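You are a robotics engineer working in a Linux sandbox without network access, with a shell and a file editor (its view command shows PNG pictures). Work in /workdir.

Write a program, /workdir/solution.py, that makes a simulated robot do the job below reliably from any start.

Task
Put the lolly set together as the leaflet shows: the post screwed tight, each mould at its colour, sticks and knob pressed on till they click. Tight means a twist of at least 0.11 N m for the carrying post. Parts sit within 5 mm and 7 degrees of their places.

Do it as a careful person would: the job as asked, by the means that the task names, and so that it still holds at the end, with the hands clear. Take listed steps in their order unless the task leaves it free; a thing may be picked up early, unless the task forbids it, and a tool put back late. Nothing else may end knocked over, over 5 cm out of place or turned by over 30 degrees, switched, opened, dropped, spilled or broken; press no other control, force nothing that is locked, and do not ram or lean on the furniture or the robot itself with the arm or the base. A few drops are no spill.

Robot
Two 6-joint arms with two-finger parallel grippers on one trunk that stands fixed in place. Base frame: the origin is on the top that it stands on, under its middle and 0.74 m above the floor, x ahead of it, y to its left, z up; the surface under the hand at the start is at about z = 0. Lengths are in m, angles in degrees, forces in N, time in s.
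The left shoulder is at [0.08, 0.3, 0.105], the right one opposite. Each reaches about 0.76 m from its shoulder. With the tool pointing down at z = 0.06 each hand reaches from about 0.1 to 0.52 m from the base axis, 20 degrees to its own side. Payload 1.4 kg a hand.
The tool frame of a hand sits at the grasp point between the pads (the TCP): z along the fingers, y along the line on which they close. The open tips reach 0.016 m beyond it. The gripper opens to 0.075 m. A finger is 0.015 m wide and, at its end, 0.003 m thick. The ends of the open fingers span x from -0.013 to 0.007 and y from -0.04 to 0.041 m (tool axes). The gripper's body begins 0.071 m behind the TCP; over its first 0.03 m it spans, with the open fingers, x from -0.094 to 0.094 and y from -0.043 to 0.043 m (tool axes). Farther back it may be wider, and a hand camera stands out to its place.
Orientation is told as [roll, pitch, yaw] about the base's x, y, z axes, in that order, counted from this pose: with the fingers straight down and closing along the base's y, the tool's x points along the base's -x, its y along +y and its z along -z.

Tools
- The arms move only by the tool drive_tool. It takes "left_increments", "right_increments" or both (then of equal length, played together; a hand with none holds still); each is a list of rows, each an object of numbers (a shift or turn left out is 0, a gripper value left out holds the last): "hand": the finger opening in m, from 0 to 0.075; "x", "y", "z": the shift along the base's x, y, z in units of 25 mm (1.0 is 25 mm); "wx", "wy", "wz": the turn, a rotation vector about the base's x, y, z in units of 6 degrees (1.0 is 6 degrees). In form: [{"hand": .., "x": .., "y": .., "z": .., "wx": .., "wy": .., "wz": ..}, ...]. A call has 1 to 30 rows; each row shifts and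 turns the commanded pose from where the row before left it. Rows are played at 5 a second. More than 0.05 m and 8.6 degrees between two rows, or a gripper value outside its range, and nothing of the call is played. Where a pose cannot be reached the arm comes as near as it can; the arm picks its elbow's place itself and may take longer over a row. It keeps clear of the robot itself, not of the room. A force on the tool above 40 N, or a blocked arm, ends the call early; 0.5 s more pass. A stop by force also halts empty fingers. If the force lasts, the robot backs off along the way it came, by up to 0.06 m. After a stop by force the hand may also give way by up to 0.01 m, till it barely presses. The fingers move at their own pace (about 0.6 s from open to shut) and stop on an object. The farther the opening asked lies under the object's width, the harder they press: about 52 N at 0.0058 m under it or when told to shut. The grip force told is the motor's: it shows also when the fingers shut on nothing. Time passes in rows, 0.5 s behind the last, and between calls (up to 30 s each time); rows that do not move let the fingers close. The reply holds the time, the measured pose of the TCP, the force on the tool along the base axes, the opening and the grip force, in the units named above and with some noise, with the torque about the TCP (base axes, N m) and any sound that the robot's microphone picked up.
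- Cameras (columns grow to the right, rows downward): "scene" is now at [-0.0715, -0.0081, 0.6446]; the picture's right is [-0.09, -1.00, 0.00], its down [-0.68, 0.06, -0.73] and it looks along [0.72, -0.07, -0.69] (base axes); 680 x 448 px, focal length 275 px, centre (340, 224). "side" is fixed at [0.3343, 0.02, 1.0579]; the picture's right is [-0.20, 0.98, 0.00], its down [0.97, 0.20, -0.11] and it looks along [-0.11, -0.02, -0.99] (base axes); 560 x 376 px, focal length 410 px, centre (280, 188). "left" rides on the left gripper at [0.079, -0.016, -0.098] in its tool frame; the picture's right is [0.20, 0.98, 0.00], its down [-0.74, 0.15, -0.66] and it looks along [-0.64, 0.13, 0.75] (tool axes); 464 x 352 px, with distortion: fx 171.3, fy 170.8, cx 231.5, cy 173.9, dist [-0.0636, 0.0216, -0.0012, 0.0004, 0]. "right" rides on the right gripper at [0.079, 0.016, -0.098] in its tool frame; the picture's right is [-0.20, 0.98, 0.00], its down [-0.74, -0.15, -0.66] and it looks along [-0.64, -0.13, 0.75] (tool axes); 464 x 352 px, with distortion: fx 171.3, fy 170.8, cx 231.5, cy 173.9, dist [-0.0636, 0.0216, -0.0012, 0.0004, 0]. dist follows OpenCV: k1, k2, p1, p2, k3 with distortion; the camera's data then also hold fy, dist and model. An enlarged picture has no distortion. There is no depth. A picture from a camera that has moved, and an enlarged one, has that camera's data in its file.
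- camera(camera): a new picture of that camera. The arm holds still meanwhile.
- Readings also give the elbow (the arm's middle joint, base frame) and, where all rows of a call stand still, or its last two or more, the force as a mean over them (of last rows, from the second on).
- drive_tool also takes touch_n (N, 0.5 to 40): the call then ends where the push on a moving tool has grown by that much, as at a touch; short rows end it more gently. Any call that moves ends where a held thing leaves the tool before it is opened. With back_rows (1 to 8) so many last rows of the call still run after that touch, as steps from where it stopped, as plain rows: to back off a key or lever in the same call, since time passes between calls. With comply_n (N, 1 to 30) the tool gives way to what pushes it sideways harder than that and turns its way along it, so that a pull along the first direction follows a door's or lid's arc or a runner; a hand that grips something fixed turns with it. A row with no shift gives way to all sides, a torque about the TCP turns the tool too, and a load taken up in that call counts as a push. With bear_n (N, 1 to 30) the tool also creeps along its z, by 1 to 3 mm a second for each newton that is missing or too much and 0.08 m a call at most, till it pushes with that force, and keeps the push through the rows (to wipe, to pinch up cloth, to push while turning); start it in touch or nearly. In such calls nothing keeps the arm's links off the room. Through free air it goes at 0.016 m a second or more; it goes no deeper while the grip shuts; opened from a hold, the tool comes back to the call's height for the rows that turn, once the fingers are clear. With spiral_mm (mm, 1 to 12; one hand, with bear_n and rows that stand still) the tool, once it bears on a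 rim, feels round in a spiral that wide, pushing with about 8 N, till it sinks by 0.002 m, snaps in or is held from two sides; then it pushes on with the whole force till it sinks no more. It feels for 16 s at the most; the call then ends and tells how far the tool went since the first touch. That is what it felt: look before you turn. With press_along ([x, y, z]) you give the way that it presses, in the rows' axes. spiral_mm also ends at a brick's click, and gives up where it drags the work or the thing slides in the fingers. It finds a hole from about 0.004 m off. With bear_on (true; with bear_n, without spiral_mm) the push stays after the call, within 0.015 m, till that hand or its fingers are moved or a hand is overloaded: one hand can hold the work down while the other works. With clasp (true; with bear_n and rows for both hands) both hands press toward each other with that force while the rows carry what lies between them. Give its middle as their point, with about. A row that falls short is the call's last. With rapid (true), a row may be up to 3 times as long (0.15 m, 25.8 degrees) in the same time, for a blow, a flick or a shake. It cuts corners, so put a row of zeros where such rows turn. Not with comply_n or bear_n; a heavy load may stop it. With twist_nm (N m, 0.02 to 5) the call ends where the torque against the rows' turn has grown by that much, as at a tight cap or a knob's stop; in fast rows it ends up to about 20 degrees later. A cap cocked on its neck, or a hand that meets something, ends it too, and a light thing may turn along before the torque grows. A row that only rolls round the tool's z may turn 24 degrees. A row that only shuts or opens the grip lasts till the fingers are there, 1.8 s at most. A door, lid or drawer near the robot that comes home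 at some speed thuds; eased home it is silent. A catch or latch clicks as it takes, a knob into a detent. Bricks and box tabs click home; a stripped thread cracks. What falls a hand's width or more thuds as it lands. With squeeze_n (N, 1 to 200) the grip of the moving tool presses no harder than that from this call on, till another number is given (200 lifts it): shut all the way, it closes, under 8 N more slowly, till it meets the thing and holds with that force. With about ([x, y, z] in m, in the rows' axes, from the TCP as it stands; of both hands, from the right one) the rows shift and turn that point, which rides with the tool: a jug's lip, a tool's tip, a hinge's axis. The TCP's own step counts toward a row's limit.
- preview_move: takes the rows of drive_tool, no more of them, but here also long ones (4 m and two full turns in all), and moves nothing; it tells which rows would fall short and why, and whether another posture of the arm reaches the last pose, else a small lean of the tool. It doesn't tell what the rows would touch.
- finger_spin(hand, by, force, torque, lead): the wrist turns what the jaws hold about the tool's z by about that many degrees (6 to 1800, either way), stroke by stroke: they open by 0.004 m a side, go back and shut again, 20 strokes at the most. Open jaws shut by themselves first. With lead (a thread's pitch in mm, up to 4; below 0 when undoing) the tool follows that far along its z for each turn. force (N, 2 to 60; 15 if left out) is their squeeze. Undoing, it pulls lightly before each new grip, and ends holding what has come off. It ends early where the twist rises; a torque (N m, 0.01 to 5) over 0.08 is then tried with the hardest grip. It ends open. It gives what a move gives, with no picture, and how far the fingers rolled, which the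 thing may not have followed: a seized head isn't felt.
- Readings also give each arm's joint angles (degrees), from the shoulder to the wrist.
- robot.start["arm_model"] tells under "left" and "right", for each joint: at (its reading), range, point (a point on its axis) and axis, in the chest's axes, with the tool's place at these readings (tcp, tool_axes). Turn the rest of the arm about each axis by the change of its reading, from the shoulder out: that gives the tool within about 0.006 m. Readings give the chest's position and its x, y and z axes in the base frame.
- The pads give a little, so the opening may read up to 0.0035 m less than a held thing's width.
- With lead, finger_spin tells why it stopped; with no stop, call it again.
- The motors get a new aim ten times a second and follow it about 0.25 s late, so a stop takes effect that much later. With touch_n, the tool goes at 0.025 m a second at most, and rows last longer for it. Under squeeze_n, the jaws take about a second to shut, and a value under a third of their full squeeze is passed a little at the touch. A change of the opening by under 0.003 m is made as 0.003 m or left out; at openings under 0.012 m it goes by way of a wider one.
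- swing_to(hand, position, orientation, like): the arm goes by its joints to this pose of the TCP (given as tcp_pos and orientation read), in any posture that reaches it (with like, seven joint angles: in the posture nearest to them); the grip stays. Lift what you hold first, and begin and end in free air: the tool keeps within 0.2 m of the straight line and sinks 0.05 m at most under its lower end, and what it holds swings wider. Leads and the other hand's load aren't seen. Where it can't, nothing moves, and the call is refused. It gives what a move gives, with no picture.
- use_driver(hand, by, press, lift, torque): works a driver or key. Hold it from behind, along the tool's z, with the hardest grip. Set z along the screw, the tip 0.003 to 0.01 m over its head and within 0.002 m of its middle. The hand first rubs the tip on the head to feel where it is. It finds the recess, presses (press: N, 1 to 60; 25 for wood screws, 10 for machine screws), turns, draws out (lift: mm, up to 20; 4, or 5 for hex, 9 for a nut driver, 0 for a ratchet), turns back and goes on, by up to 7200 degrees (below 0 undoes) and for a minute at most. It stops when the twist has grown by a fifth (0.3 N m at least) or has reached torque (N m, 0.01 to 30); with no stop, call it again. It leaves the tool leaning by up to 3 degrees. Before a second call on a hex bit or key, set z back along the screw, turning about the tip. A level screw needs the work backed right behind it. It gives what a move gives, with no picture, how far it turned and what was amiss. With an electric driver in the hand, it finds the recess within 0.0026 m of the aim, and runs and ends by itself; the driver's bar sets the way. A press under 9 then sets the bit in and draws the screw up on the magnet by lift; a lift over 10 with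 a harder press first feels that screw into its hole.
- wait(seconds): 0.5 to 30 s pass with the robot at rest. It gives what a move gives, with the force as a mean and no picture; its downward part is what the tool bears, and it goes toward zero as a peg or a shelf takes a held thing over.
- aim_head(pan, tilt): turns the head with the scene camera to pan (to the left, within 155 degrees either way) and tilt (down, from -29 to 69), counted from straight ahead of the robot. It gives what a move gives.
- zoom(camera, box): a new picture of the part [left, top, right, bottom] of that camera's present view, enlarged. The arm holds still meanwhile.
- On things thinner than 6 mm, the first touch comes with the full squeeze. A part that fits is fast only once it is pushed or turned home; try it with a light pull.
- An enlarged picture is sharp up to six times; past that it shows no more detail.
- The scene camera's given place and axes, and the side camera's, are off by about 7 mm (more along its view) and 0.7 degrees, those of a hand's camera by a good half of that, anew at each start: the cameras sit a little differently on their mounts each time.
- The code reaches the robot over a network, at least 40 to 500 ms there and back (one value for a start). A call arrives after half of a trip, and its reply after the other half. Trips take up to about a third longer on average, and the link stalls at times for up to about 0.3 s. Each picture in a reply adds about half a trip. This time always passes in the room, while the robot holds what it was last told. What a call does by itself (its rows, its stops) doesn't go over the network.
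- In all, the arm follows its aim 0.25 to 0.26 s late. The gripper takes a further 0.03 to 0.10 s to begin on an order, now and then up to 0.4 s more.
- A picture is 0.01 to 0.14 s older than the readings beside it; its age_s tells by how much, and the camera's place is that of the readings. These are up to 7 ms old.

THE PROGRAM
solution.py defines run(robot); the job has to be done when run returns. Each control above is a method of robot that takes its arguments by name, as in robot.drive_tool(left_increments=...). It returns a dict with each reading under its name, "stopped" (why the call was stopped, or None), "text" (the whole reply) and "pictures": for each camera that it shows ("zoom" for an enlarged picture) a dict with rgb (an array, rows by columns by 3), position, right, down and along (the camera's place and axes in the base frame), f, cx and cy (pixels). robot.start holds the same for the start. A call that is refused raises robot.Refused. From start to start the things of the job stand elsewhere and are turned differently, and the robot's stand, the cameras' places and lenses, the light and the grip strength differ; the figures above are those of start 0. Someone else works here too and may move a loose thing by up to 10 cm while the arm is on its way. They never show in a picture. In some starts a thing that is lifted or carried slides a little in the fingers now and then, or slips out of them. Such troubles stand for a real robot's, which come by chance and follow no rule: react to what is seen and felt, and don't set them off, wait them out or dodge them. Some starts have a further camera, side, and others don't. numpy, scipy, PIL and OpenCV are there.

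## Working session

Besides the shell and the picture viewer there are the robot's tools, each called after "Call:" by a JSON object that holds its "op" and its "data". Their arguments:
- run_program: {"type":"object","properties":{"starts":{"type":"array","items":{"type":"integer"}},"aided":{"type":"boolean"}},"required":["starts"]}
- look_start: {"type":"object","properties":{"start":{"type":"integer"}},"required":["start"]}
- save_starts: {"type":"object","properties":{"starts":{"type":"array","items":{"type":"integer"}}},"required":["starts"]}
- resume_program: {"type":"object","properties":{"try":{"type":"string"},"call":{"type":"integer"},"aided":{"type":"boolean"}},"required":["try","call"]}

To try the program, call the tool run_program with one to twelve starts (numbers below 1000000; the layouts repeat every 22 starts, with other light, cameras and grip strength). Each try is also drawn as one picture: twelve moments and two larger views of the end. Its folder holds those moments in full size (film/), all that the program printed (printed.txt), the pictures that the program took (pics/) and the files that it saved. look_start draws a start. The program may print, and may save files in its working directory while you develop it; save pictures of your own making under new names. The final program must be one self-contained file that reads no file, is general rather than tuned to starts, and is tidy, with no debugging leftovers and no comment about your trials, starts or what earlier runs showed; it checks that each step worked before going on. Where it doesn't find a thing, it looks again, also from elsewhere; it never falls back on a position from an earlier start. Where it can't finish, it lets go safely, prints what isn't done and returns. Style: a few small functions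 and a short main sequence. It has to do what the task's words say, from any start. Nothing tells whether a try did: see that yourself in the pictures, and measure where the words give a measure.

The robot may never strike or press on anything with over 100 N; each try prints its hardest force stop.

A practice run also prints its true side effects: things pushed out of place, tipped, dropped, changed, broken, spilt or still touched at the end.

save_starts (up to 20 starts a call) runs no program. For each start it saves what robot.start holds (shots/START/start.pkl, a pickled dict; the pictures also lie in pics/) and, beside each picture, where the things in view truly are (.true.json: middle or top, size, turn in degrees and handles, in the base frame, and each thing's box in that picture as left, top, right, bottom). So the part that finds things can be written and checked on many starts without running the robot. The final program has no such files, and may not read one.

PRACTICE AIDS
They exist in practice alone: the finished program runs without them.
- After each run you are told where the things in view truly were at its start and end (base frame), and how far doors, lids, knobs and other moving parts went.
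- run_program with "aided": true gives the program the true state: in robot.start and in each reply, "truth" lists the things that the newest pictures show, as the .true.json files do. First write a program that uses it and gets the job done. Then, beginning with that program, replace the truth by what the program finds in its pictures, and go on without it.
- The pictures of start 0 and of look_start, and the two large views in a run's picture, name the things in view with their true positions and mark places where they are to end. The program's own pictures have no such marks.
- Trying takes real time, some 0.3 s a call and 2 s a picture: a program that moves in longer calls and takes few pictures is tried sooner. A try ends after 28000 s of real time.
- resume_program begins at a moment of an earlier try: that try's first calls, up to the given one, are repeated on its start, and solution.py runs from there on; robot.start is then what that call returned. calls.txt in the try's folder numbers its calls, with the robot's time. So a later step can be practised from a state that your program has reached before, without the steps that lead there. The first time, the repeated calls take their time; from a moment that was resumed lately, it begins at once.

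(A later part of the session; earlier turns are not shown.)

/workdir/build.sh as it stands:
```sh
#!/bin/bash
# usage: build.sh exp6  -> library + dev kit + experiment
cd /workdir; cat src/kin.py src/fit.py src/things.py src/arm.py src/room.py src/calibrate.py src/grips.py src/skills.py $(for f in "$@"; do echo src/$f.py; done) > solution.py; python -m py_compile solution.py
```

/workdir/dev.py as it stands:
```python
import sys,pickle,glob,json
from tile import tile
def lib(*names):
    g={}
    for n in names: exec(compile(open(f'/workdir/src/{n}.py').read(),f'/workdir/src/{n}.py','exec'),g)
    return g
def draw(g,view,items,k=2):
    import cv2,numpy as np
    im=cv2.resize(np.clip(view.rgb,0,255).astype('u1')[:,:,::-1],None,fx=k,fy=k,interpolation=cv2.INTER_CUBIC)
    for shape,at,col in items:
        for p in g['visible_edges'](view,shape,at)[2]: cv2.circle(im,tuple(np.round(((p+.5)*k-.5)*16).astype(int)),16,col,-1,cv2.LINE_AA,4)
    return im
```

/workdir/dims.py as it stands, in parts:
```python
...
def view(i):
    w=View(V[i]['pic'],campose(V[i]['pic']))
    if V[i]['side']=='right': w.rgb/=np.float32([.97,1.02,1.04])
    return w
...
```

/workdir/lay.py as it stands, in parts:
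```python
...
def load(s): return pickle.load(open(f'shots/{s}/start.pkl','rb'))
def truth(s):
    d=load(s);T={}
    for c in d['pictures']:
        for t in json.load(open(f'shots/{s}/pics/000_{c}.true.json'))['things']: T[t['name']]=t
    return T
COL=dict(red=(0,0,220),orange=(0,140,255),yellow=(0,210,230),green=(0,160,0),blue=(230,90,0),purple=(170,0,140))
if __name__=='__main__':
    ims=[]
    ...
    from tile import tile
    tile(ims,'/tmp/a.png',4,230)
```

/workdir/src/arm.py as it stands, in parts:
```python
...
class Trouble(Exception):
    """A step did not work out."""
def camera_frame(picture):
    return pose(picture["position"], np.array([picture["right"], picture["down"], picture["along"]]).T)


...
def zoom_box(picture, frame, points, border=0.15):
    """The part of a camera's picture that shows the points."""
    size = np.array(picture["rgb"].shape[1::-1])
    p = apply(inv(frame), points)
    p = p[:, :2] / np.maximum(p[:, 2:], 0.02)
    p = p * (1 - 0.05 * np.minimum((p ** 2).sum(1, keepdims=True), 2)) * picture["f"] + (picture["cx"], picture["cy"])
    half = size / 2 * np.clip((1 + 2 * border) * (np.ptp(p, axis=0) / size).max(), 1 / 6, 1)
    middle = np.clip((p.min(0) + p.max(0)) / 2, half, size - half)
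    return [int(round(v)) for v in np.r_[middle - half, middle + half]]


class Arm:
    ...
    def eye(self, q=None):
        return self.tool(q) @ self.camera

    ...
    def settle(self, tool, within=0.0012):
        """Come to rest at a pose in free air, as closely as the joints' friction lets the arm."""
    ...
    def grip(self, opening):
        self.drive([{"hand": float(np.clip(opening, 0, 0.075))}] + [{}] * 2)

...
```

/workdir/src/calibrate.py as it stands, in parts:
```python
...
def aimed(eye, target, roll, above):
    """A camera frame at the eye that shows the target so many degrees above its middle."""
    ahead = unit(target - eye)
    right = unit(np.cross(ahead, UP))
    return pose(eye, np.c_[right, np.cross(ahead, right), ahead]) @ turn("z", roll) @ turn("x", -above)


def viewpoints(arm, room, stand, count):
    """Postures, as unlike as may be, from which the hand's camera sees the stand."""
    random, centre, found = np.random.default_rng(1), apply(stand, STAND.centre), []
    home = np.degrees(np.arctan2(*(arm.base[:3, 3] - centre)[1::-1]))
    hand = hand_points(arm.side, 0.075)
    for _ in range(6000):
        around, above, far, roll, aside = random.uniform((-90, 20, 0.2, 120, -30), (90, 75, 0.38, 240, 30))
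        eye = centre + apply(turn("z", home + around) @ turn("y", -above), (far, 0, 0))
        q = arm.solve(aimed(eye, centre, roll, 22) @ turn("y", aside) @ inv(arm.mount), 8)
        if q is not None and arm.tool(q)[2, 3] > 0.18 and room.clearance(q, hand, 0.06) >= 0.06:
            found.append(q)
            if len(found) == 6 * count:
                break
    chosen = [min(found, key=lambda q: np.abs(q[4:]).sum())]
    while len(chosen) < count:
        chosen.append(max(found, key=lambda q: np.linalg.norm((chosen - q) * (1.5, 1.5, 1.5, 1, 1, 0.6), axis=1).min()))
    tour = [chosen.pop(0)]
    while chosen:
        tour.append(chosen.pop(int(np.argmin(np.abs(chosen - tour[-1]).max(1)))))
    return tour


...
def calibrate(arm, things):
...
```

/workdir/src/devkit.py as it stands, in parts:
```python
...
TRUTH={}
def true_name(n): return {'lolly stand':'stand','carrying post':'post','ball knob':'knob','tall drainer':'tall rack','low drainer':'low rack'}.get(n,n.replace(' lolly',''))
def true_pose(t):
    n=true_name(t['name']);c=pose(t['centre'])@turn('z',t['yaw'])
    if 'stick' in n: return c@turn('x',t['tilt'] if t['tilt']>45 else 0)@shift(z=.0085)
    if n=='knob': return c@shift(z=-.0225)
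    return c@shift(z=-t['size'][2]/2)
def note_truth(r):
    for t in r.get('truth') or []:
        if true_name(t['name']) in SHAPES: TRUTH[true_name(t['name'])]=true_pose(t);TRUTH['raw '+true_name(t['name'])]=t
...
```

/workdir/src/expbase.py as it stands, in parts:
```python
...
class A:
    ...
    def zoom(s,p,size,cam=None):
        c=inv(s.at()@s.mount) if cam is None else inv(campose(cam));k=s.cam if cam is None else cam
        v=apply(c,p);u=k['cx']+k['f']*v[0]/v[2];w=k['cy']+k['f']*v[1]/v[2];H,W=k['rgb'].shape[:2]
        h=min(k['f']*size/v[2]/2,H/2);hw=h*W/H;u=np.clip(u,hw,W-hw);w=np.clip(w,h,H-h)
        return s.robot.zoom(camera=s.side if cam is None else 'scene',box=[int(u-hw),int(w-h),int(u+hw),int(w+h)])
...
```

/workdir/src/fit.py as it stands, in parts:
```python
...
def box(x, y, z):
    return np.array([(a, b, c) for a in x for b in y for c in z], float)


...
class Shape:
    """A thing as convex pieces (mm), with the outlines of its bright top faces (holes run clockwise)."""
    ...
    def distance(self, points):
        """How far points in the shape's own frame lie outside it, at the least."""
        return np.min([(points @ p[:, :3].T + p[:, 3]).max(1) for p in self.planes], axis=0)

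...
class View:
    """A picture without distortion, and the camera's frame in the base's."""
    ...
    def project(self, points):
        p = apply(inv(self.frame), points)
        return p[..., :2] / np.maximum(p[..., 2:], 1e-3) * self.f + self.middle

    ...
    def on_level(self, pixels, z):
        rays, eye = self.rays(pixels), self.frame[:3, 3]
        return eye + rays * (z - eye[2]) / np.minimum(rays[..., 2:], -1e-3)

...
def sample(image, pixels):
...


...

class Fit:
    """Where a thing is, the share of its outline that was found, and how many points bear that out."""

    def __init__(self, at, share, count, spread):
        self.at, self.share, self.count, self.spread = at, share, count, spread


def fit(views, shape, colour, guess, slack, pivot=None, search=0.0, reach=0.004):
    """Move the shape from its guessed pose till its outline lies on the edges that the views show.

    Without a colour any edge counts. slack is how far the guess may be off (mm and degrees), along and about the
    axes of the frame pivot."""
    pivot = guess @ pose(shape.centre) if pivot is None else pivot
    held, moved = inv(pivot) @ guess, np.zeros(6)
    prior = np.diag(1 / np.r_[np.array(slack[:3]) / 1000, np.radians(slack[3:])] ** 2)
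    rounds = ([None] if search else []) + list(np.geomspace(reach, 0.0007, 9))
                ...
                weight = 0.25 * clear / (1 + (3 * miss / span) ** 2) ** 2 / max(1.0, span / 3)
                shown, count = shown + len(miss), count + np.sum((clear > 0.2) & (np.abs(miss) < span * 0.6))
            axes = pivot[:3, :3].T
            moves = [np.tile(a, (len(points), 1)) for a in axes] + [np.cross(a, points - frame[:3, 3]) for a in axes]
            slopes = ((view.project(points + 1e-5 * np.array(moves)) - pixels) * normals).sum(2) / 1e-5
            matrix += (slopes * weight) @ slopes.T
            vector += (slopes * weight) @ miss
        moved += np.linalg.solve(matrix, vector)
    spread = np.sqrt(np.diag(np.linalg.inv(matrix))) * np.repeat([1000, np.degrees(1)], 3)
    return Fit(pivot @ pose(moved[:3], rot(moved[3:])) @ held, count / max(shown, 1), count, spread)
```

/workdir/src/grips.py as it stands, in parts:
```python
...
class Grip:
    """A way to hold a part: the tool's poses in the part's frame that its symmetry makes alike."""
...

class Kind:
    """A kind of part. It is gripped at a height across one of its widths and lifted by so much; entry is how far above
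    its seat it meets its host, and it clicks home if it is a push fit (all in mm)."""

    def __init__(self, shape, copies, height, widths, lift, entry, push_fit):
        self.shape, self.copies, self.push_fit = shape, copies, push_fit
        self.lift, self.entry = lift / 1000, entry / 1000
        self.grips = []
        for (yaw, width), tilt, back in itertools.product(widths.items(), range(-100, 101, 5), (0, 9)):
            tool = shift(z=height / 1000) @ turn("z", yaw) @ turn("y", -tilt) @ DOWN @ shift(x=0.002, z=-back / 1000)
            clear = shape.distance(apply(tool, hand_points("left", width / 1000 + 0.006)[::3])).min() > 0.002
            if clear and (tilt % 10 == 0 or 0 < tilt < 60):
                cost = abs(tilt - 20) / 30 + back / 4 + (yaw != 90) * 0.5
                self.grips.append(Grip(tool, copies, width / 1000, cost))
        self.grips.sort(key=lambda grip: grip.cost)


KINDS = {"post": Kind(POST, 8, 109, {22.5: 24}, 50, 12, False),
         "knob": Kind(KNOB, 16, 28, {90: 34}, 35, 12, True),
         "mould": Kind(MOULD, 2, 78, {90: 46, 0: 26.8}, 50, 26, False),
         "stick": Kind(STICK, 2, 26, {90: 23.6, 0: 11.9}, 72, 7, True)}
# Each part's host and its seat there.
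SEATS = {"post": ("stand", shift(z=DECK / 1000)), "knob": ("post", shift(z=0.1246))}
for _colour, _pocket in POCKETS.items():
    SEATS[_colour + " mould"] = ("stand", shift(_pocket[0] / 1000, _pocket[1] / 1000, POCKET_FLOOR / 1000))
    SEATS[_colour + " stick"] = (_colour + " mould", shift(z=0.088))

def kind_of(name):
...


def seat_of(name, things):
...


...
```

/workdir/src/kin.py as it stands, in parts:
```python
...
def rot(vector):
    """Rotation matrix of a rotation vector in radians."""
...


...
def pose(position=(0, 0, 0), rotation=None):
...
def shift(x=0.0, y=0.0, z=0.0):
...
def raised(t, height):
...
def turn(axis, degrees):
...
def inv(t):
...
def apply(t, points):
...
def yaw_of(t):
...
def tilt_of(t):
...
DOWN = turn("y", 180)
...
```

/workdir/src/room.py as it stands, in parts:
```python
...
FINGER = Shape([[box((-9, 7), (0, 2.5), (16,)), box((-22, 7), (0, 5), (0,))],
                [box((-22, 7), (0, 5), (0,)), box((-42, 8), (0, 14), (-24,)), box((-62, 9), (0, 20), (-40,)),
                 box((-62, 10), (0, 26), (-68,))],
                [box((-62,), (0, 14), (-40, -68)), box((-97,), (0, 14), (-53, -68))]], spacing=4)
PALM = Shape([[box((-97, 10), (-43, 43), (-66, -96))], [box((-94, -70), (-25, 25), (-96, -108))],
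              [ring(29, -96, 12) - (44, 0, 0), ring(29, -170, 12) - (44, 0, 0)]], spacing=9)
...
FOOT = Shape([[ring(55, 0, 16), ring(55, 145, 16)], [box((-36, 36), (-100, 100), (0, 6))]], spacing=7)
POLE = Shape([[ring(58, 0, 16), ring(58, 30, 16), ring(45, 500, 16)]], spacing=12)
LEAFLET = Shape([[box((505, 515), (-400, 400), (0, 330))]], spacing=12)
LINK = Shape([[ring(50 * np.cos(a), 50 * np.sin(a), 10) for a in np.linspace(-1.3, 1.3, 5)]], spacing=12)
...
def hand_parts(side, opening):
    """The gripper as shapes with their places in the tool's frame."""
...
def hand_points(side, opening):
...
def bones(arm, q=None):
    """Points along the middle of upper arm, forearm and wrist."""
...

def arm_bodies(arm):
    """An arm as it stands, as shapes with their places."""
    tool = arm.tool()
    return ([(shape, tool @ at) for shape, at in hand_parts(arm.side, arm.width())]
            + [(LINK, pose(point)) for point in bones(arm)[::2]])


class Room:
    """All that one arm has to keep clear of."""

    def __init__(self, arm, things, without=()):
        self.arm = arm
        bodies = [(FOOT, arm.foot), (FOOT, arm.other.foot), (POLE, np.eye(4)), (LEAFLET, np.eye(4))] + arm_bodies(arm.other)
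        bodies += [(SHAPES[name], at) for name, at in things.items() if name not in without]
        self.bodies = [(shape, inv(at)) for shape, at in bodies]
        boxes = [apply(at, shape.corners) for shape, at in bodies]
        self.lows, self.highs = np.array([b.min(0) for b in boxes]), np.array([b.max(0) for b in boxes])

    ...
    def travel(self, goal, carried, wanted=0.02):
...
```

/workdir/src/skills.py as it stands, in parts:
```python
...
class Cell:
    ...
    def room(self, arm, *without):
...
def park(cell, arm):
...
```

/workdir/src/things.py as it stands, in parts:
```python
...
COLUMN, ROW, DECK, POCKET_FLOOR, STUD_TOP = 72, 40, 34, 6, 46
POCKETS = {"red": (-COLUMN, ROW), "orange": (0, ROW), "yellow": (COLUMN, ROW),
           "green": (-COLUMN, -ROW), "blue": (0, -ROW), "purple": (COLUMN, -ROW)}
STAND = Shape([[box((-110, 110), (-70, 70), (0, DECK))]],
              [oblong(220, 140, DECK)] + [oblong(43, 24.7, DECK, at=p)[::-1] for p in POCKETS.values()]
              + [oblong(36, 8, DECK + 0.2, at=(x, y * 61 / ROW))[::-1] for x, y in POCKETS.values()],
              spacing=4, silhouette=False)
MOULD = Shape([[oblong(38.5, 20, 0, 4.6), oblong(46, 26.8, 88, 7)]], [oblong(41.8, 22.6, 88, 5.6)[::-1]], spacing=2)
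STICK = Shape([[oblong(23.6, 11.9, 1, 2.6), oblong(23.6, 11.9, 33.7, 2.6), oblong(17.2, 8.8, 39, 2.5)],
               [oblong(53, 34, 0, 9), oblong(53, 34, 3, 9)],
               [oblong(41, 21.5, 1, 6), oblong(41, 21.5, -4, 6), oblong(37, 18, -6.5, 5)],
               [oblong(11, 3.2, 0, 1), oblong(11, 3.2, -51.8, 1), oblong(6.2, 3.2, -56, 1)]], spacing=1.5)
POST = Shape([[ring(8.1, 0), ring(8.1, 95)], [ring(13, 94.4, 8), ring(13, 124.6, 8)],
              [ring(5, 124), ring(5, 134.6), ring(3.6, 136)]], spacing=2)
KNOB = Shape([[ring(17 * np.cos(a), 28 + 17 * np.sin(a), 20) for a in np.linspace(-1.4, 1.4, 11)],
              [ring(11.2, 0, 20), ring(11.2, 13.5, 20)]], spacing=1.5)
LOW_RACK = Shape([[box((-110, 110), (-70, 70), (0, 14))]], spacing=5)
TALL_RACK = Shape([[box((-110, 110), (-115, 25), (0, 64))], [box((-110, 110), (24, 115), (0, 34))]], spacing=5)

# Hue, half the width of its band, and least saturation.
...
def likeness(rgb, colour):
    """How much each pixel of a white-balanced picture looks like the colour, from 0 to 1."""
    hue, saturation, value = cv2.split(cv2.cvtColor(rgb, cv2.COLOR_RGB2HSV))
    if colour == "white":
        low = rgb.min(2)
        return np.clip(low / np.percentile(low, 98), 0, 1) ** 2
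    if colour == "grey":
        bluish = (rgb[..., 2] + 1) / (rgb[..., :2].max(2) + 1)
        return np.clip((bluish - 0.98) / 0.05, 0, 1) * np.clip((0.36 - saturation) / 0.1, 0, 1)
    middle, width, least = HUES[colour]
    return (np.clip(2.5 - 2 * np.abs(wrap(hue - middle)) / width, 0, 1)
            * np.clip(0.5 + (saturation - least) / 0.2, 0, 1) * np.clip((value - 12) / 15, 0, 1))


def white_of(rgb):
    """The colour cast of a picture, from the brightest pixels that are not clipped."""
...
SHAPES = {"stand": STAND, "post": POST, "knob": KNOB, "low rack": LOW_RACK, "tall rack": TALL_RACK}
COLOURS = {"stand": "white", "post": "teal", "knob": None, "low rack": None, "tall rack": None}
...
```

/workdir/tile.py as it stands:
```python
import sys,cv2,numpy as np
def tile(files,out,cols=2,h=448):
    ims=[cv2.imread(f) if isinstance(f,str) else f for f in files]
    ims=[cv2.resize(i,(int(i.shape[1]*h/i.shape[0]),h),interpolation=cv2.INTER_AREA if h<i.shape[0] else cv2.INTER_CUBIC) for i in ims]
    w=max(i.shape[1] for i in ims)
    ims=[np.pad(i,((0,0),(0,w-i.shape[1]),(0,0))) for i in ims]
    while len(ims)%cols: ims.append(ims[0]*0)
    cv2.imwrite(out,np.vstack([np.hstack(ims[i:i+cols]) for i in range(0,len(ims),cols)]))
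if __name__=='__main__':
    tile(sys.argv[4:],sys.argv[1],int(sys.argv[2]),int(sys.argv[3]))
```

```bash
cd /workdir
cat src/exp8.py | head -40; python - <<'E'
import pickle
for s in (5,11,15,18):
    d=pickle.load(open(f'/workdir/runs/008_start{s}/views.pkl','rb'))
    print(type(d),len(d))
    for x in (d if isinstance(d,list) else d.items()):
        print('  ',[ (type(y).__name__, getattr(y,'keys',lambda:'')() if isinstance(y,dict) and len(y)<12 else '') for y in x] if isinstance(x,tuple) else list(x)[:12])
    break
E
```

```text
def scene(robot,pts,tag):
    p=robot.zoom(camera='scene',box=zoom_box(SC[0],camera_frame(SC[0]),pts,.1))['pictures']['zoom'];save(tag,p['rgb'][:,:,::-1]);return p
def st(a): r=a.reply;return 'F%s M%s dq%s w%.1f'%(np.array(r[a.side+'_wrist_force']),np.array(r[a.side+'_moment']),inverse(a.base,a.order)-a.joints(),a.width()*1000)
def raw(n): t=TRUTH['raw '+n];return t['centre'],t['yaw'],t['tilt']
SC=[]
def run(robot):
    robot,L,R,things=begin(robot);SC.append(robot.camera(camera='scene')['pictures']['scene'])
    log(calibrate(R,things),R.errors)
    # pick the post
    post=things['post'];G=lambda p,yaw,tilt,z: tool_at(apply(p,(0,0,z)),yaw,tilt)
    yaw=wrap(yaw_of(post)+22.5,45)
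    T=G(post,yaw,40,.108);R.grip(.05);pre=T@shift(z=-.06)
    go(R,things,pre);R.settle(pre)
    v=R.look(corners(POST,post));f=fit([v],POST,'teal',post,(5,5,3,2,2,20),search=.01);log('post',D(post,f.at),f.share,f.spread,save('post',overlay(v,[(POST,f.at,(0,0,255))],2)))
    post=f.at;T=G(post,yaw,40,.108);R.slide(T,shake=1);R.settle(T);log('at',D(T,R.tool()));R.grip(0);log(st(R))
    R.slide(shift(z=.05)@T,shake=1);R.settle(shift(z=.05)@T);held=inv(T)@post
    v=R.look(corners(POST,R.tool()@held));f=fit([v],POST,'teal',R.tool()@held,(3,1,3,1,4,1),pivot=R.tool(),search=.005)
    log('held',D(held,inv(R.tool())@f.at),f.share,f.spread,save('held',overlay(v,[(POST,f.at,(0,0,255))],2)));held=inv(R.tool())@f.at
    del things['post'];S=things['stand']
    def want(dz,yaw):
        p=S@shift(z=(DECK+dz)/1000);p=pose(p[:3,3]);t=p@inv(held);return p@turn('z',yaw-yaw_of(t@DOWN))@inv(held)
    go(R,things,want(35,80),load=apply(held,POST.skin));R.settle(want(22,80))
    for k in range(2):
        v=R.look(np.vstack([corners(POST,R.tool()@held),apply(S,box((-.06,.06),(-.06,.06),(.046,)))]),.05);v.blockers=[(POST,R.tool()@held,.002)]
        fs=fit([v],STAND,'white',S,(4,4,2,.3,.3,2),search=.006);v.blockers=[]
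        f=fit([v],POST,'teal',R.tool()@held,(1.5,1,1.5,1,2,1),pivot=R.tool(),search=.004)
        log('stand',D(S,fs.at),fs.share,'held',D(held,inv(R.tool())@f.at),f.share,save('hover',overlay(v,[(POST,f.at,(0,0,255)),(STAND,fs.at,(255,0,0))],2)))
        S,held=fs.at,inv(R.tool())@f.at;R.settle(want(20,80));scene(robot,corners(STAND,S),'sc');log('truth post',raw('post'),'mine',apply(R.tool()@held,(0,0,.068))*1000,raw('stand'))
    for dz in (16,12,8,4,0,-4):
        R.slide(want(dz,80),shake=.8);log('dz',dz,D(want(0,80),R.tool()),st(R))
    scene(robot,corners(POST,R.tool()@held),'in');log(raw('post'),raw('stand'),R.reply['text'][-300:])
    z=(R.tool()@held)[2,3]*1000-DECK
    for k in range(14):
        for y in (50,20,-10):
            R.slide(want(z-3,y),.008);log('  yaw',y,D(want(0,y),R.tool()),st(R))
        z=(R.tool()@held)[2,3]*1000-DECK
        R.grip(.05);scene(robot,corners(STAND,S),'turn');log('stroke',k,raw('post'),raw('stand'))
        for y in (20,50,80): R.slide(want(z,y),.012)
        R.settle(want(z,80));R.grip(0)
<class 'list'> 2
   ['pic', 'q']
   ['pic', 'q']
```

```bash
cd /workdir && cat > sv0.py <<'E'
from dev import *
from lay import truth
import numpy as np,cv2
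g=lib('kin','fit','things','arm','room');globals().update(g)
src=open('src/devkit.py').read();exec(src[src.index('def true_name'):src.index('def note_truth')])
def wide(s):
    p=pickle.load(open(f'runs/008_start{s}/views.pkl','rb'))[0]['pic'];return View(p,camera_frame(p),white_of(p['rgb']))
if __name__=='__main__':
    ims=[]
    for s in (5,18):
        v=wide(s);T={true_name(n):true_pose(t) for n,t in truth(s).items() if true_name(n) in SHAPES};print(v.f,v.size,list(T))
        ims.append(draw(g,v,[(SHAPES[n],T[n],(0,0,255)) for n in T if 'rack' in n],2))
    tile(ims,'/tmp/a.png',1,700)
    for s in range(22):
        T=truth(s);print(s,[(n,t['centre'],t['size'],t['yaw']) for n,t in T.items() if true_name(n) not in SHAPES])
E
python sv0.py | cut -c1-170 | head -26
```

```text
385.4 [680 448] ['stand', 'red mould', 'orange mould', 'yellow mould', 'green mould', 'blue mould', 'purple mould', 'post', 'knob', 'red stick', 'orange stick', 'yellow s
385.2 [680 448] ['stand', 'red mould', 'orange mould', 'yellow mould', 'green mould', 'blue mould', 'purple mould', 'post', 'knob', 'red stick', 'orange stick', 'yellow s
0 []
1 []
2 []
3 []
4 []
5 []
6 []
7 []
8 []
9 []
10 []
11 []
12 []
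13 []
14 []
15 []
16 []
17 []
18 []
19 []
20 []
21 []
```

View /tmp/a.png

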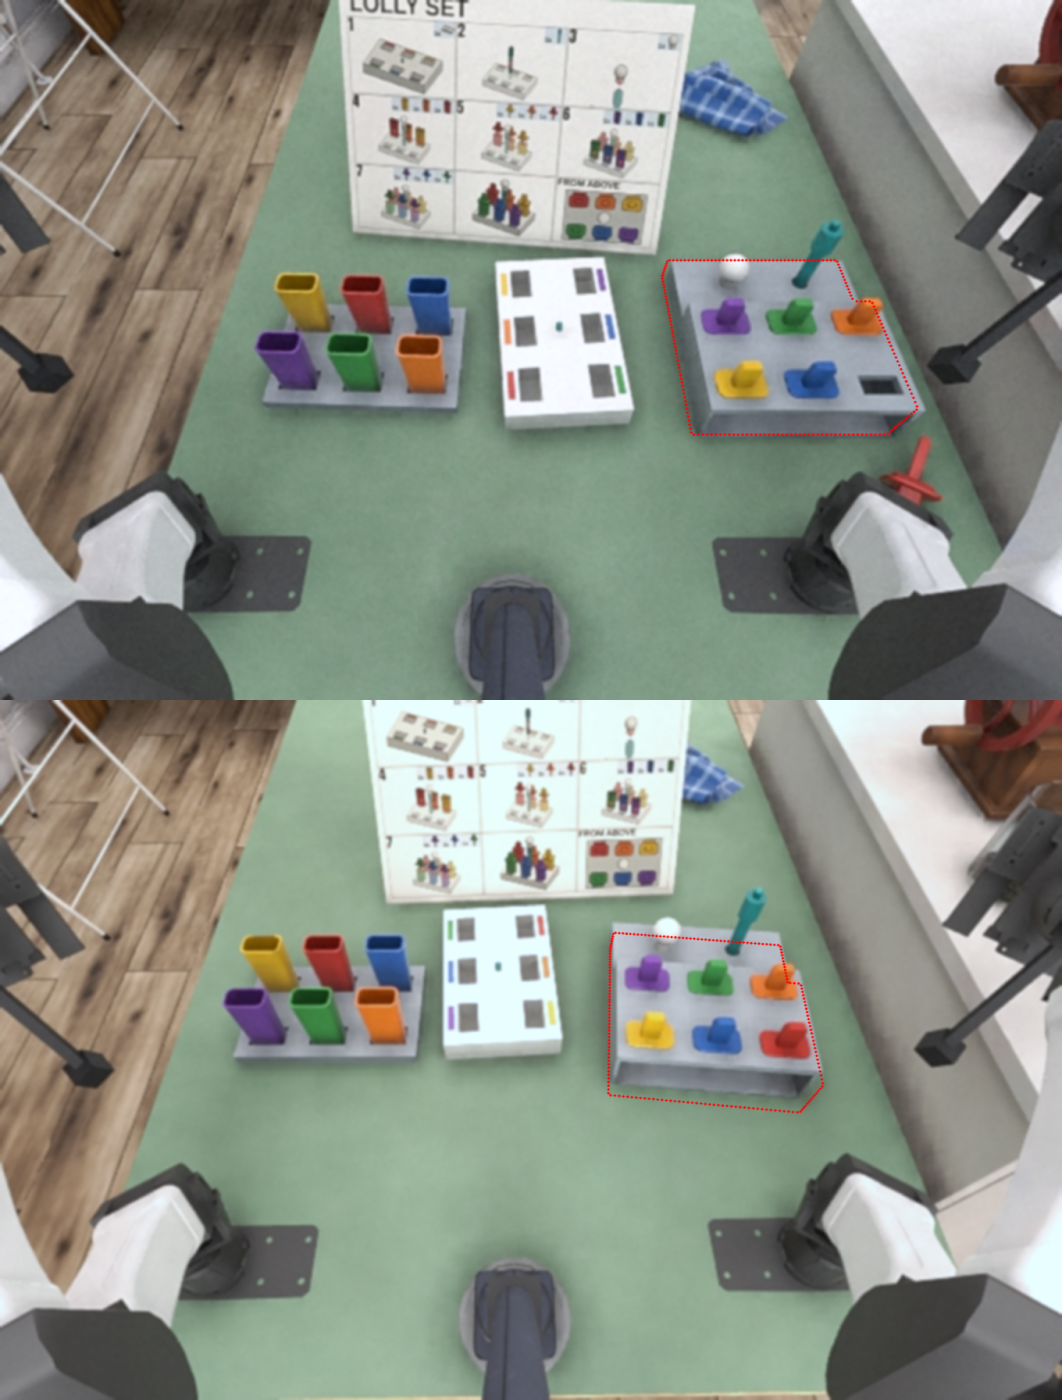

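```bash
cd /workdir && python - <<'E'
s=open('src/things.py').read()
s=s.replace('''LOW_RACK = Shape([[box((-110, 110), (-70, 70), (0, 14))]], spacing=5)
TALL_RACK = Shape([[box((-110, 110), (-115, 25), (0, 64))], [box((-110, 110), (24, 115), (0, 34))]], spacing=5)
''','''LOW_RACK = Shape([[box((-110, 110), (-70, 70), (0, 14))]], spacing=5)
TALL_RACK = Shape([[box((-110, 110), (-115, 25), (0, 64))], [box((-110, 110), (24, 115), (0, 34))]], spacing=5)
''')
s=s.replace('''    if colour == "grey":
        bluish = (rgb[..., 2] + 1) / (rgb[..., :2].max(2) + 1)
        return np.clip((bluish - 0.98) / 0.05, 0, 1) * np.clip((0.36 - saturation) / 0.1, 0, 1)
''','')
open('src/things.py','w').write(s)

s=open('src/grips.py').read()
old=s[s.index('class Kind:'):s.index('# Each part\'s host')]
new='''class Kind:
    """A kind of part (mm). It is gripped at a height across one of its widths and lifted by so much; entry is how far
    above its seat it meets its host. It comes in the slots of a rack, and may lie on the table turned about x and y."""

    def __init__(self, shape, copies, height, widths, lift, entry, rack, slots, lying):
        self.shape, self.copies, self.lift, self.entry = shape, copies, lift / 1000, entry / 1000
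        self.rack, self.slots = rack, [pose(np.array(slot) / 1000) for slot in slots]
        turns = [turn("x", x) @ turn("y", y) for x, y in lying]
        self.rests = [raised(t, -apply(t, shape.corners)[:, 2].min()) for t in turns]
        self.grips = []
        for (yaw, width), tilt, back in itertools.product(widths.items(), range(-100, 101, 5), (0, 9)):
            tool = shift(z=height / 1000) @ turn("z", yaw) @ turn("y", -tilt) @ DOWN @ shift(x=0.002, z=-back / 1000)
            clear = shape.distance(apply(tool, hand_points("left", width / 1000 + 0.006)[::3])).min() > 0.002
            if clear and (tilt % 10 == 0 or 0 < tilt < 60):
                cost = abs(tilt - 20) / 30 + back / 4 + (yaw != 90) * 0.5
                self.grips.append(Grip(tool, copies, width / 1000, cost))
        self.grips.sort(key=lambda grip: grip.cost)


KINDS = {"post": Kind(POST, 8, 109, {22.5: 24}, 50, 12, "tall rack", [(45, 78, 4)], [(92.5, 0)]),
         "knob": Kind(KNOB, 16, 28, {90: 34}, 35, 12, "tall rack", [(-45, 78, 34)], [(0, 0), (78, 0)]),
         "mould": Kind(MOULD, 2, 78, {90: 46, 0: 26.8}, 50, 28, "low rack",
                       itertools.product((-74, 0, 74), (-40, 40), [5]), [(0, 0), (87.8, 0), (0, 87.6), (180, 0)]),
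         "stick": Kind(STICK, 2, 26, {90: 23.6, 0: 11.9}, 72, 7, "tall rack",
                       itertools.product((-74, 0, 74), (-85, -5), [64]), [(108, 0), (74.5, 0), (0, 115), (0, 68)])}
'''
s=s.replace(old,new)
open('src/grips.py','w').write(s)

s=open('src/arm.py').read()
s=s.replace('''    p = p * (1 - 0.05 * np.minimum((p ** 2).sum(1, keepdims=True), 2)) * picture["f"] + (picture["cx"], picture["cy"])
''','''    p *= 1 - 0.05 * ("dist" in picture) * np.minimum((p ** 2).sum(1, keepdims=True), 2)
    p = p * picture["f"] + (picture["cx"], picture["cy"])
''')
open('src/arm.py','w').write(s)
E
python - <<'E'
from lay import *
d=load(0)
for c,p in d['pictures'].items(): print(c,[k for k in p])
E
cat > src/survey.py <<'E'

# ---------------------------------------------------------------- finding the things

TABLE = box((0.08, 0.5), (-0.48, 0.44), (0, 0.1))
YAWS = [turn("z", yaw) for yaw in range(0, 360, 15)]


class Head:
    """The scene camera, which stays as it is aimed."""

    def __init__(self, robot):
        self.robot, self.fix, self.white = robot, np.eye(4), 1.0
        robot.aim_head(pan=0, tilt=55)
        self.lens = robot.camera(camera="scene")["pictures"]["scene"]
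        self.white = white_of(self.look(TABLE, 0).rgb)

    def look(self, points, border=0.15):
        box_ = zoom_box(self.lens, self.fix @ camera_frame(self.lens), points, border)
        picture = self.robot.zoom(camera="scene", box=box_)["pictures"]["zoom"]
        return View(picture, self.fix @ camera_frame(picture), self.white)

    def level_on(self, stand):
        """Set the camera's frame right so that the stand lies flat on the table, and give the stand's pose."""
        seen = fit([self.look(apply(stand, STAND.corners))], STAND, "white", stand, (20, 20, 20, 1.5, 1.5, 2)).at
        flat = shift(*seen[:2, 3]) @ turn("z", yaw_of(seen))
        self.fix = flat @ inv(seen) @ self.fix
        return flat


def on_table(point):
    return bool(np.all(np.abs(point[:2] - TABLE[:, :2].mean(0)) < np.ptp(TABLE[:, :2], axis=0) / 2 + 0.06))


def stand_guesses(view):
    """Poses at which the deck's pattern of pockets shows, with the labels' colours the right way round."""
    x, y = np.meshgrid(np.arange(-116, 117, 2), np.arange(-76, 77, 2), indexing="ij")
    holes = sum((np.abs(x - a) < 22) & (np.abs(y - b) < 13) for a, b in POCKETS.values())
    pattern = ((np.abs(x) < 110) & (np.abs(y) < 70) & (holes == 0)).astype(np.float32)
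    x, y = np.meshgrid(*[np.arange(-0.36, 0.36, 0.002)] * 2, indexing="ij")
    found = []
    for yaw in range(0, 180, 4):
        frame = shift(0.3) @ turn("z", yaw)
        top = sample(view.likeness("white"), view.project(apply(frame, np.dstack([x, y, 0 * x + DECK / 1000]))))
        _, score, _, (j, i) = cv2.minMaxLoc(cv2.matchTemplate(top, pattern - pattern.mean(), cv2.TM_CCOEFF))
        found.append((score, frame @ shift(x[i, j] + 0.116, y[i, j] + 0.076)))

    def labelled(at):
        spots = {colour: box(a + np.arange(-12, 13, 6), b * 61 / ROW + np.arange(-4, 5, 2), [DECK]) / 1000
                 for colour, (a, b) in POCKETS.items()}
        return sum(sample(view.likeness(colour), view.project(apply(at, points))[None]).mean()
                   for colour, points in spots.items())

    return [max(at, at @ turn("z", 180), key=labelled) for _, at in sorted(found, key=lambda item: -item[0])[:3]]


def silhouette(view, shape, at, corner, size):
    """The pixels, in a square of the view, of what shows of a shape above the rack that it may hang in."""
    mask = np.zeros((size, size), np.uint8)
    for piece in shape.pieces[:2] if shape is STICK and tilt_of(at) < 20 else shape.pieces:
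        outline = cv2.convexHull(np.round((view.project(apply(at, piece)) - corner) * 8).astype(np.int32))
        cv2.fillConvexPoly(mask, outline, 1, shift=3)
    return mask


def centred(view, pixel, shape, at):
    """The pose, shifted on its level till the shape's middle is seen at the pixel."""
    middle = apply(at, shape.centre)
    return pose(view.on_level(pixel, middle[2]) - middle) @ at


def coloured_guesses(view, name):
    """Poses at which a part covers a patch of its colour, the best covers first."""
    kind, found = kind_of(name), []
    count, labels, stats, middles = cv2.connectedComponentsWithStats((view.likeness(COLOURS[name]) > 0.5).astype(np.uint8))
    for k in range(1, count):
        place = view.on_level(middles[k], 0.04)
        scale = view.f / np.linalg.norm(place - view.frame[:3, 3])
        if not on_table(place) or not 3e-4 < stats[k, cv2.CC_STAT_AREA] / scale ** 2 < 0.012:
            continue
        size = int(3 * kind.shape.radius * scale)
        corner = np.round(middles[k] - size / 2).astype(int)
        patch = np.pad(labels == k, size)[corner[1] + size:corner[1] + 2 * size, corner[0] + size:corner[0] + 2 * size]
        for rest in [shift(z=kind.slots[0][2, 3])] + kind.rests:
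            for yaw in YAWS[:len(YAWS) // 2 if rest[2, 2] ** 2 > 0.99 else None]:
                at = centred(view, middles[k], kind.shape, yaw @ rest)
                off = np.argwhere(silhouette(view, kind.shape, at, corner, size)).mean(0)[::-1] + corner - middles[k]
                at = centred(view, middles[k] - off, kind.shape, at)
                mask = silhouette(view, kind.shape, at, corner, size) > 0
                found.append(((mask & patch).sum() / (mask | patch).sum(), at))
    return [at for _, at in sorted(found, key=lambda item: -item[0])]


def knob_guesses(view):
    """Poses at which the knob's ball fills a pale circle."""
    radius = 0.017 * view.f / np.linalg.norm(view.on_level(view.middle, 0.04) - view.frame[:3, 3])
    circles = cv2.HoughCircles(np.clip(view.rgb.min(2), 0, 255).astype(np.uint8), cv2.HOUGH_GRADIENT, 1, radius, param1=50,
                               param2=8, minRadius=int(0.7 * radius), maxRadius=int(1.4 * radius) + 1)
    pixels = [p[:2] for p in (circles[0] if circles is not None else [])
              if on_table(view.on_level(p[:2], 0.04)) and view.likeness("white")[int(p[1]), int(p[0])] > 0.4]
    upright, lying = KINDS["knob"].rests
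    return [centred(view, pixel, KNOB, at) for pixel in pixels[:10]
            for at in [upright, raised(upright, DECK / 1000)] + [yaw @ lying for yaw in YAWS[::2]]]


def rack_guesses(things, rack):
    """Poses at which the parts that stand upright are in the rack's slots, the best filled first."""
    parts = [(at, kind_of(name)) for name, at in things.items()
             if name in SEATS and kind_of(name).rack == rack and abs(at[2, 3] - kind_of(name).slots[0][2, 3]) < 0.008]

    def gaps(guess):
        return [min(np.linalg.norm((guess @ slot - at)[:2, 3]) for slot in kind.slots) for at, kind in parts]

    guesses = [shift(*at[:2, 3], slot[2, 3]) @ turn("z", yaw_of(at) + flip) @ inv(slot)
               for at, kind in parts if kind.copies == 2 for slot in kind.slots for flip in (0, 180)]
    return sorted(guesses, key=lambda guess: np.minimum(gaps(guess), 0.02).sum())
E
sed -i 's#src/grips.py src/skills.py#src/grips.py src/survey.py src/skills.py#' build.sh
cat > sv1.py <<'E'
from sv0 import *
import time
g=lib('kin','fit','things','arm','room','grips','survey');globals().update(g)
np.set_printoptions(precision=1,suppress=True,linewidth=200)
def P(t): return '(%.0f %.0f %.0f y%.0f t%.0f)'%(*t[:3,3]*1000,yaw_of(t),tilt_of(t))
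def wide(s):
    p=pickle.load(open(f'runs/008_start{s}/views.pkl','rb'))[0]['pic'];return View(p,camera_frame(p),white_of(p['rgb']))
if __name__=='__main__':
  for s in (5,11,15,18):
    v=wide(s);T={true_name(n):true_pose(t) for n,t in truth(s).items() if true_name(n) in SHAPES}
    t=time.time();G=stand_guesses(v);print(s,'stand',P(T['stand']),[P(a) for a in G],'%.1f'%(time.time()-t));things={}
    for n in SEATS:
        t=time.time();G=coloured_guesses(v,n) if COLOURS[n] else knob_guesses(v);things[n]=G[0]
        bad=np.linalg.norm((G[0]-T[n])[:3,3])>.025
        if bad or n=='knob': print('  ',n,P(T[n]),[P(a) for a in G[:3]],len(G),'%.1f'%(time.time()-t))
    for r in ('low rack','tall rack'): print('  ',r,P(T[r]) if r in T else '',[P(a) for a in rack_guesses(things,r)[:3]])
E
python sv1.py
```

```text
scene ['position', 'right', 'down', 'along', 'f', 'cx', 'cy', 'age_s', 'rgb']
right ['position', 'right', 'down', 'along', 'f', 'cx', 'cy', 'fy', 'dist', 'model', 'age_s', 'rgb']
left ['position', 'right', 'down', 'along', 'f', 'cx', 'cy', 'fy', 'dist', 'model', 'age_s', 'rgb']
side ['position', 'right', 'down', 'along', 'f', 'cx', 'cy', 'age_s', 'rgb']
5 stand (326 -56 0 y4 t0) ['(326 -58 0 y4 t0)', '(326 -58 0 y0 t0)', '(326 -59 0 y8 t0)'] 0.7
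   knob (398 -270 34 y-90 t0) ['(111 357 -0 y0 t0)', '(100 337 34 y0 t0)', '(113 383 11 y0 t78)'] 140 0.0
   red stick (142 -410 17 y-118 t108) ['(341 166 64 y15 t0)', '(340 166 64 y30 t0)', '(341 166 64 y45 t0)'] 324 0.1
   orange mould (263 97 5 y-92 t0) ['(273 100 88 y90 t180)', '(267 98 0 y60 t0)', '(268 98 0 y105 t0)'] 252 0.0
   low rack  ['(353 179 0 y60 t0)', '(353 179 0 y-120 t0)', '(312 239 0 y-105 t0)']
   tall rack (320 -315 0 y-90 t0) ['(319 -320 0 y-90 t0)', '(319 -323 0 y-90 t0)', '(318 -321 0 y-90 t0)']
11 stand (328 -55 0 y73 t0) ['(315 -64 0 y72 t0)', '(315 -64 0 y76 t0)', '(315 -64 0 y68 t0)'] 0.4
   knob (398 -270 34 y-90 t0) ['(72 -406 -0 y0 t0)', '(63 -383 34 y0 t0)', '(73 -389 11 y0 t78)'] 140 0.0Traceback (most recent call last):
  File "/workdir/sv1.py", line 14, in <module>
    bad=np.linalg.norm((G[0]-T[n])[:3,3])>.025
                             ~^^^
KeyError: 'red stick'
```

```bash
cd /workdir && python - <<'E'
s=open('src/survey.py').read()
s=s.replace('''def coloured_guesses(view, name):
    """Poses at which a part covers a patch of its colour, the best covers first."""
    kind, found = kind_of(name), []
    count, labels, stats, middles = cv2.connectedComponentsWithStats((view.likeness(COLOURS[name]) > 0.5).astype(np.uint8))
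    for k in range(1, count):
        place = view.on_level(middles[k], 0.04)
        scale = view.f / np.linalg.norm(place - view.frame[:3, 3])
        if not on_table(place) or not 3e-4 < stats[k, cv2.CC_STAT_AREA] / scale ** 2 < 0.012:
            continue
''','''def coloured_guesses(view, name, things):
    """Poses at which a part covers a patch of its colour that no other thing explains, the best covers first."""
    kind, found, coloured = kind_of(name), [], (view.likeness(COLOURS[name]) > 0.5).astype(np.uint8)
    for other, at in things.items():
        if other != name and COLOURS[other] == COLOURS[name]:
            taken = silhouette(view, SHAPES[other], at, 0, view.size[0])[:view.size[1]]
            coloured[cv2.dilate(taken, np.ones((3, 3))) > 0] = 0
    count, labels, stats, middles = cv2.connectedComponentsWithStats(coloured)
    for k in range(1, count):
        place = view.on_level(middles[k], 0.04)
        scale = view.f / np.linalg.norm(place - view.frame[:3, 3])
        if not on_table(place) or not 3.5e-4 < stats[k, cv2.CC_STAT_AREA] / scale ** 2 < 0.012:
            continue
''')
s+='''

def guesses_for(cell, view, name):
    things = cell.things
    if name == "stand":
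        return stand_guesses(view)
    if name not in SEATS:
        return rack_guesses(things, name)[:6]
    known = [seat_of(name, things)] if SEATS[name][0] in things else []
    if name == "knob":
        return known + cell.slots(name) + knob_guesses(view)
    return known + coloured_guesses(view, name, things)[:10]


def fit_thing(cell, view, name, at, slack, search=0.008):
    """Fit a thing in a view, leaving out what the other things and the robot hide of it."""
    view.blockers = in_the_way(cell.bodies(name, at), view.frame[:3, 3], SHAPES[name], at)
    return fit([view], SHAPES[name], COLOURS[name], at, slack, pose(apply(at, SHAPES[name].centre)), search)


def in_the_way(bodies, eye, shape, at):
    """Those of the bodies that may hide a part of the shape from the eye."""
    sight = apply(at, shape.centre) - eye
    near = []
    for other, place in bodies:
        middle = apply(place, other.centre) - eye
        share = np.clip(middle @ sight / (sight @ sight), 0, 1)
        if np.linalg.norm(middle - share * sight) < other.radius + share * shape.radius:
            near.append((other, place, 0.0015 if other in (FINGER, PALM) else 0.0))
    return near


def apart(a, b, shape):
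    return np.linalg.norm(apply(a, shape.centre) - apply(b, shape.centre))


def locate(cell, camera, wide, name):
    """Search a wide view for a thing and check the best guesses in a close one. Gives its pose, or None."""
    shape = SHAPES[name]
    resting, leaning = (10, 10, 0.3, 0.3, 0.3, 12), (20, 20, 20, 20, 20, 20)
    fits = sorted((fit_thing(cell, wide, name, at, resting, 0.008 if name in SEATS else 0.02)
                   for at in guesses_for(cell, wide, name)), key=Fit.merit, reverse=True)
    for _ in range(3):
        if not fits:
            return None
        near = [found.at for found in fits if apart(found.at, fits[0].at, shape) < 0.05][:8]
        fits = [found for found in fits if apart(found.at, fits[0].at, shape) >= 0.05]
        close = camera.look(apply(near[0], shape.corners), 0.3)
        best = max((fit_thing(cell, close, name, at, resting, 0.005) for at in near), key=Fit.merit)
        if best.share < 0.65 and name in SEATS:
            best = max([best] + [fit_thing(cell, close, name, at, leaning) for at in near], key=Fit.merit)
        if best.share > (0.45 if COLOURS[name] else 0.6) and best.count > 25:
            return best.at
    return None


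def look_around(cell, name):
    """Search for a thing with the hands' cameras."""
    for arm, (x, y) in itertools.product(cell.arms, [(0.3, 0.3), (0.3, 0.05), (0.15, 0.15), (0.2, 0.42)]):
        spot = np.array([x, y * np.sign(arm.base[1, 3]), 0.03])
        for q in viewpoints(arm, cell.room(arm), spot, 1) if arm.calibrated and not arm.holds else []:
            travel(cell, arm, q)
            arm.settle(arm.tool(q), 0.004)
            found = locate(cell, arm, arm.look(spot + box(*[(-0.15, 0.15)] * 2, [0])), name)
            if found is not None:
                return found
    raise Trouble("the %s is nowhere to be seen" % name)


def still_there(cell, view, name):
    at = cell.things[name]
    found = fit_thing(cell, view, name, at, (3, 3, 1, 1, 1, 3), 0.0)
    return found.hidden() or found.share > 0.5 and apart(found.at, at, SHAPES[name]) < 0.004


def find_stand(cell, wide):
    at = locate(cell, cell.head, wide, "stand")
    at = look_around(cell, "stand") if at is None else at
    if not any(arm.calibrated for arm in cell.arms):
        at = cell.head.level_on(at)
    cell.place("stand", at)


def survey(cell):
    """Park the arms and bring the places of all things up to date."""
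    for arm in cell.arms:
        park(cell, arm)
    find_stand(cell, cell.head.look(TABLE, 0))
    if cell.seated:
        close = cell.head.look(apply(cell.things["stand"], box((-0.11, 0.11), (-0.07, 0.07), (0, 0.2))), 0)
        cell.seated = [name for name in cell.seated if still_there(cell, close, name)]
    wide, held = cell.head.look(TABLE, 0), [arm.holds for arm in cell.arms]
    names = [name for name in ORDER if name != "knob"] + ["low rack", "tall rack", "knob"]
    lost = [name for name in names if name not in cell.seated + held
            and not (name in cell.things and still_there(cell, wide, name))]
    earlier = {name: cell.things.pop(name) for name in lost if name in cell.things}
    for name in lost:
        at = locate(cell, cell.head, wide, name)
        at = earlier.get(name) if at is None and name not in SEATS else at
        if at is not None:
            cell.things[name] = at
'''
open('src/survey.py','w').write(s)

s=open('src/fit.py').read()
old=s[s.index('class Fit:'):s.index('def fit(views')]
s=s.replace(old,'''class Fit:
    """Where a thing is, how many points of its outline are in view, and how many of them were found."""

    def __init__(self, at, shown, count):
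        self.at, self.shown, self.count, self.share = at, shown, count, count / max(shown, 1)

    def hidden(self):
        return self.shown < 25

    def merit(self):
        return self.count / (self.shown + 25)


''')
s=s.replace('''    spread = np.sqrt(np.diag(np.linalg.inv(matrix))) * np.repeat([1000, np.degrees(1)], 3)
    return Fit(pivot @ pose(moved[:3], rot(moved[3:])) @ held, count / max(shown, 1), count, spread)''','''    return Fit(pivot @ pose(moved[:3], rot(moved[3:])) @ held, shown, count)''')
open('src/fit.py','w').write(s)

s=open('src/room.py').read()
old=s[s.index('def arm_bodies(arm):'):s.index('class Room:')]
s=s.replace(old,'''def arm_bodies(arm, q):
    """An arm in a posture, as shapes with their places."""
    tool = arm.tool(q)
    return ([(shape, tool @ at) for shape, at in hand_parts(arm.side, arm.width())]
            + [(LINK, pose(point)) for point in bones(arm, q)[::2]] + [(FOOT, arm.foot)])


''')
s=s.replace('''    """All that one arm has to keep clear of."""''','''    """All that one arm has to keep clear of while the other is parked."""''')
s=s.replace('''        bodies = [(FOOT, arm.foot), (FOOT, arm.other.foot), (POLE, np.eye(4)), (LEAFLET, np.eye(4))] + arm_bodies(arm.other)
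''','''        bodies = [(FOOT, arm.foot), (POLE, np.eye(4)), (LEAFLET, np.eye(4))] + arm_bodies(arm.other, arm.other.park)
''')
open('src/room.py','w').write(s)

s=open('src/calibrate.py').read()
s=s.replace('''def viewpoints(arm, room, stand, count):
    """Postures, as unlike as may be, from which the hand's camera sees the stand."""
    random, centre, found = np.random.default_rng(1), apply(stand, STAND.centre), []''','''def viewpoints(arm, room, centre, count):
    """Postures, as unlike as may be, from which the hand's camera sees a spot on the table."""
    random, found = np.random.default_rng(1), []''')
s=s.replace('''    chosen = [min(found, key''','''    if not found:
        return []
    chosen = [min(found, key''')
open('src/calibrate.py','w').write(s)
E
python - <<'E'
from lay import *
import numpy as np
Q=np.array([[load(s)[k+'_tcp_pos'] for k in('left','right')] for s in range(26)]);print(Q.min(0),Q.max(0))
E
```

```text
[[ 0.3923  0.295   0.1142]
 [ 0.3869 -0.2962  0.124 ]] [[ 0.399   0.2963  0.1281]
 [ 0.3982 -0.2208  0.1301]]
```

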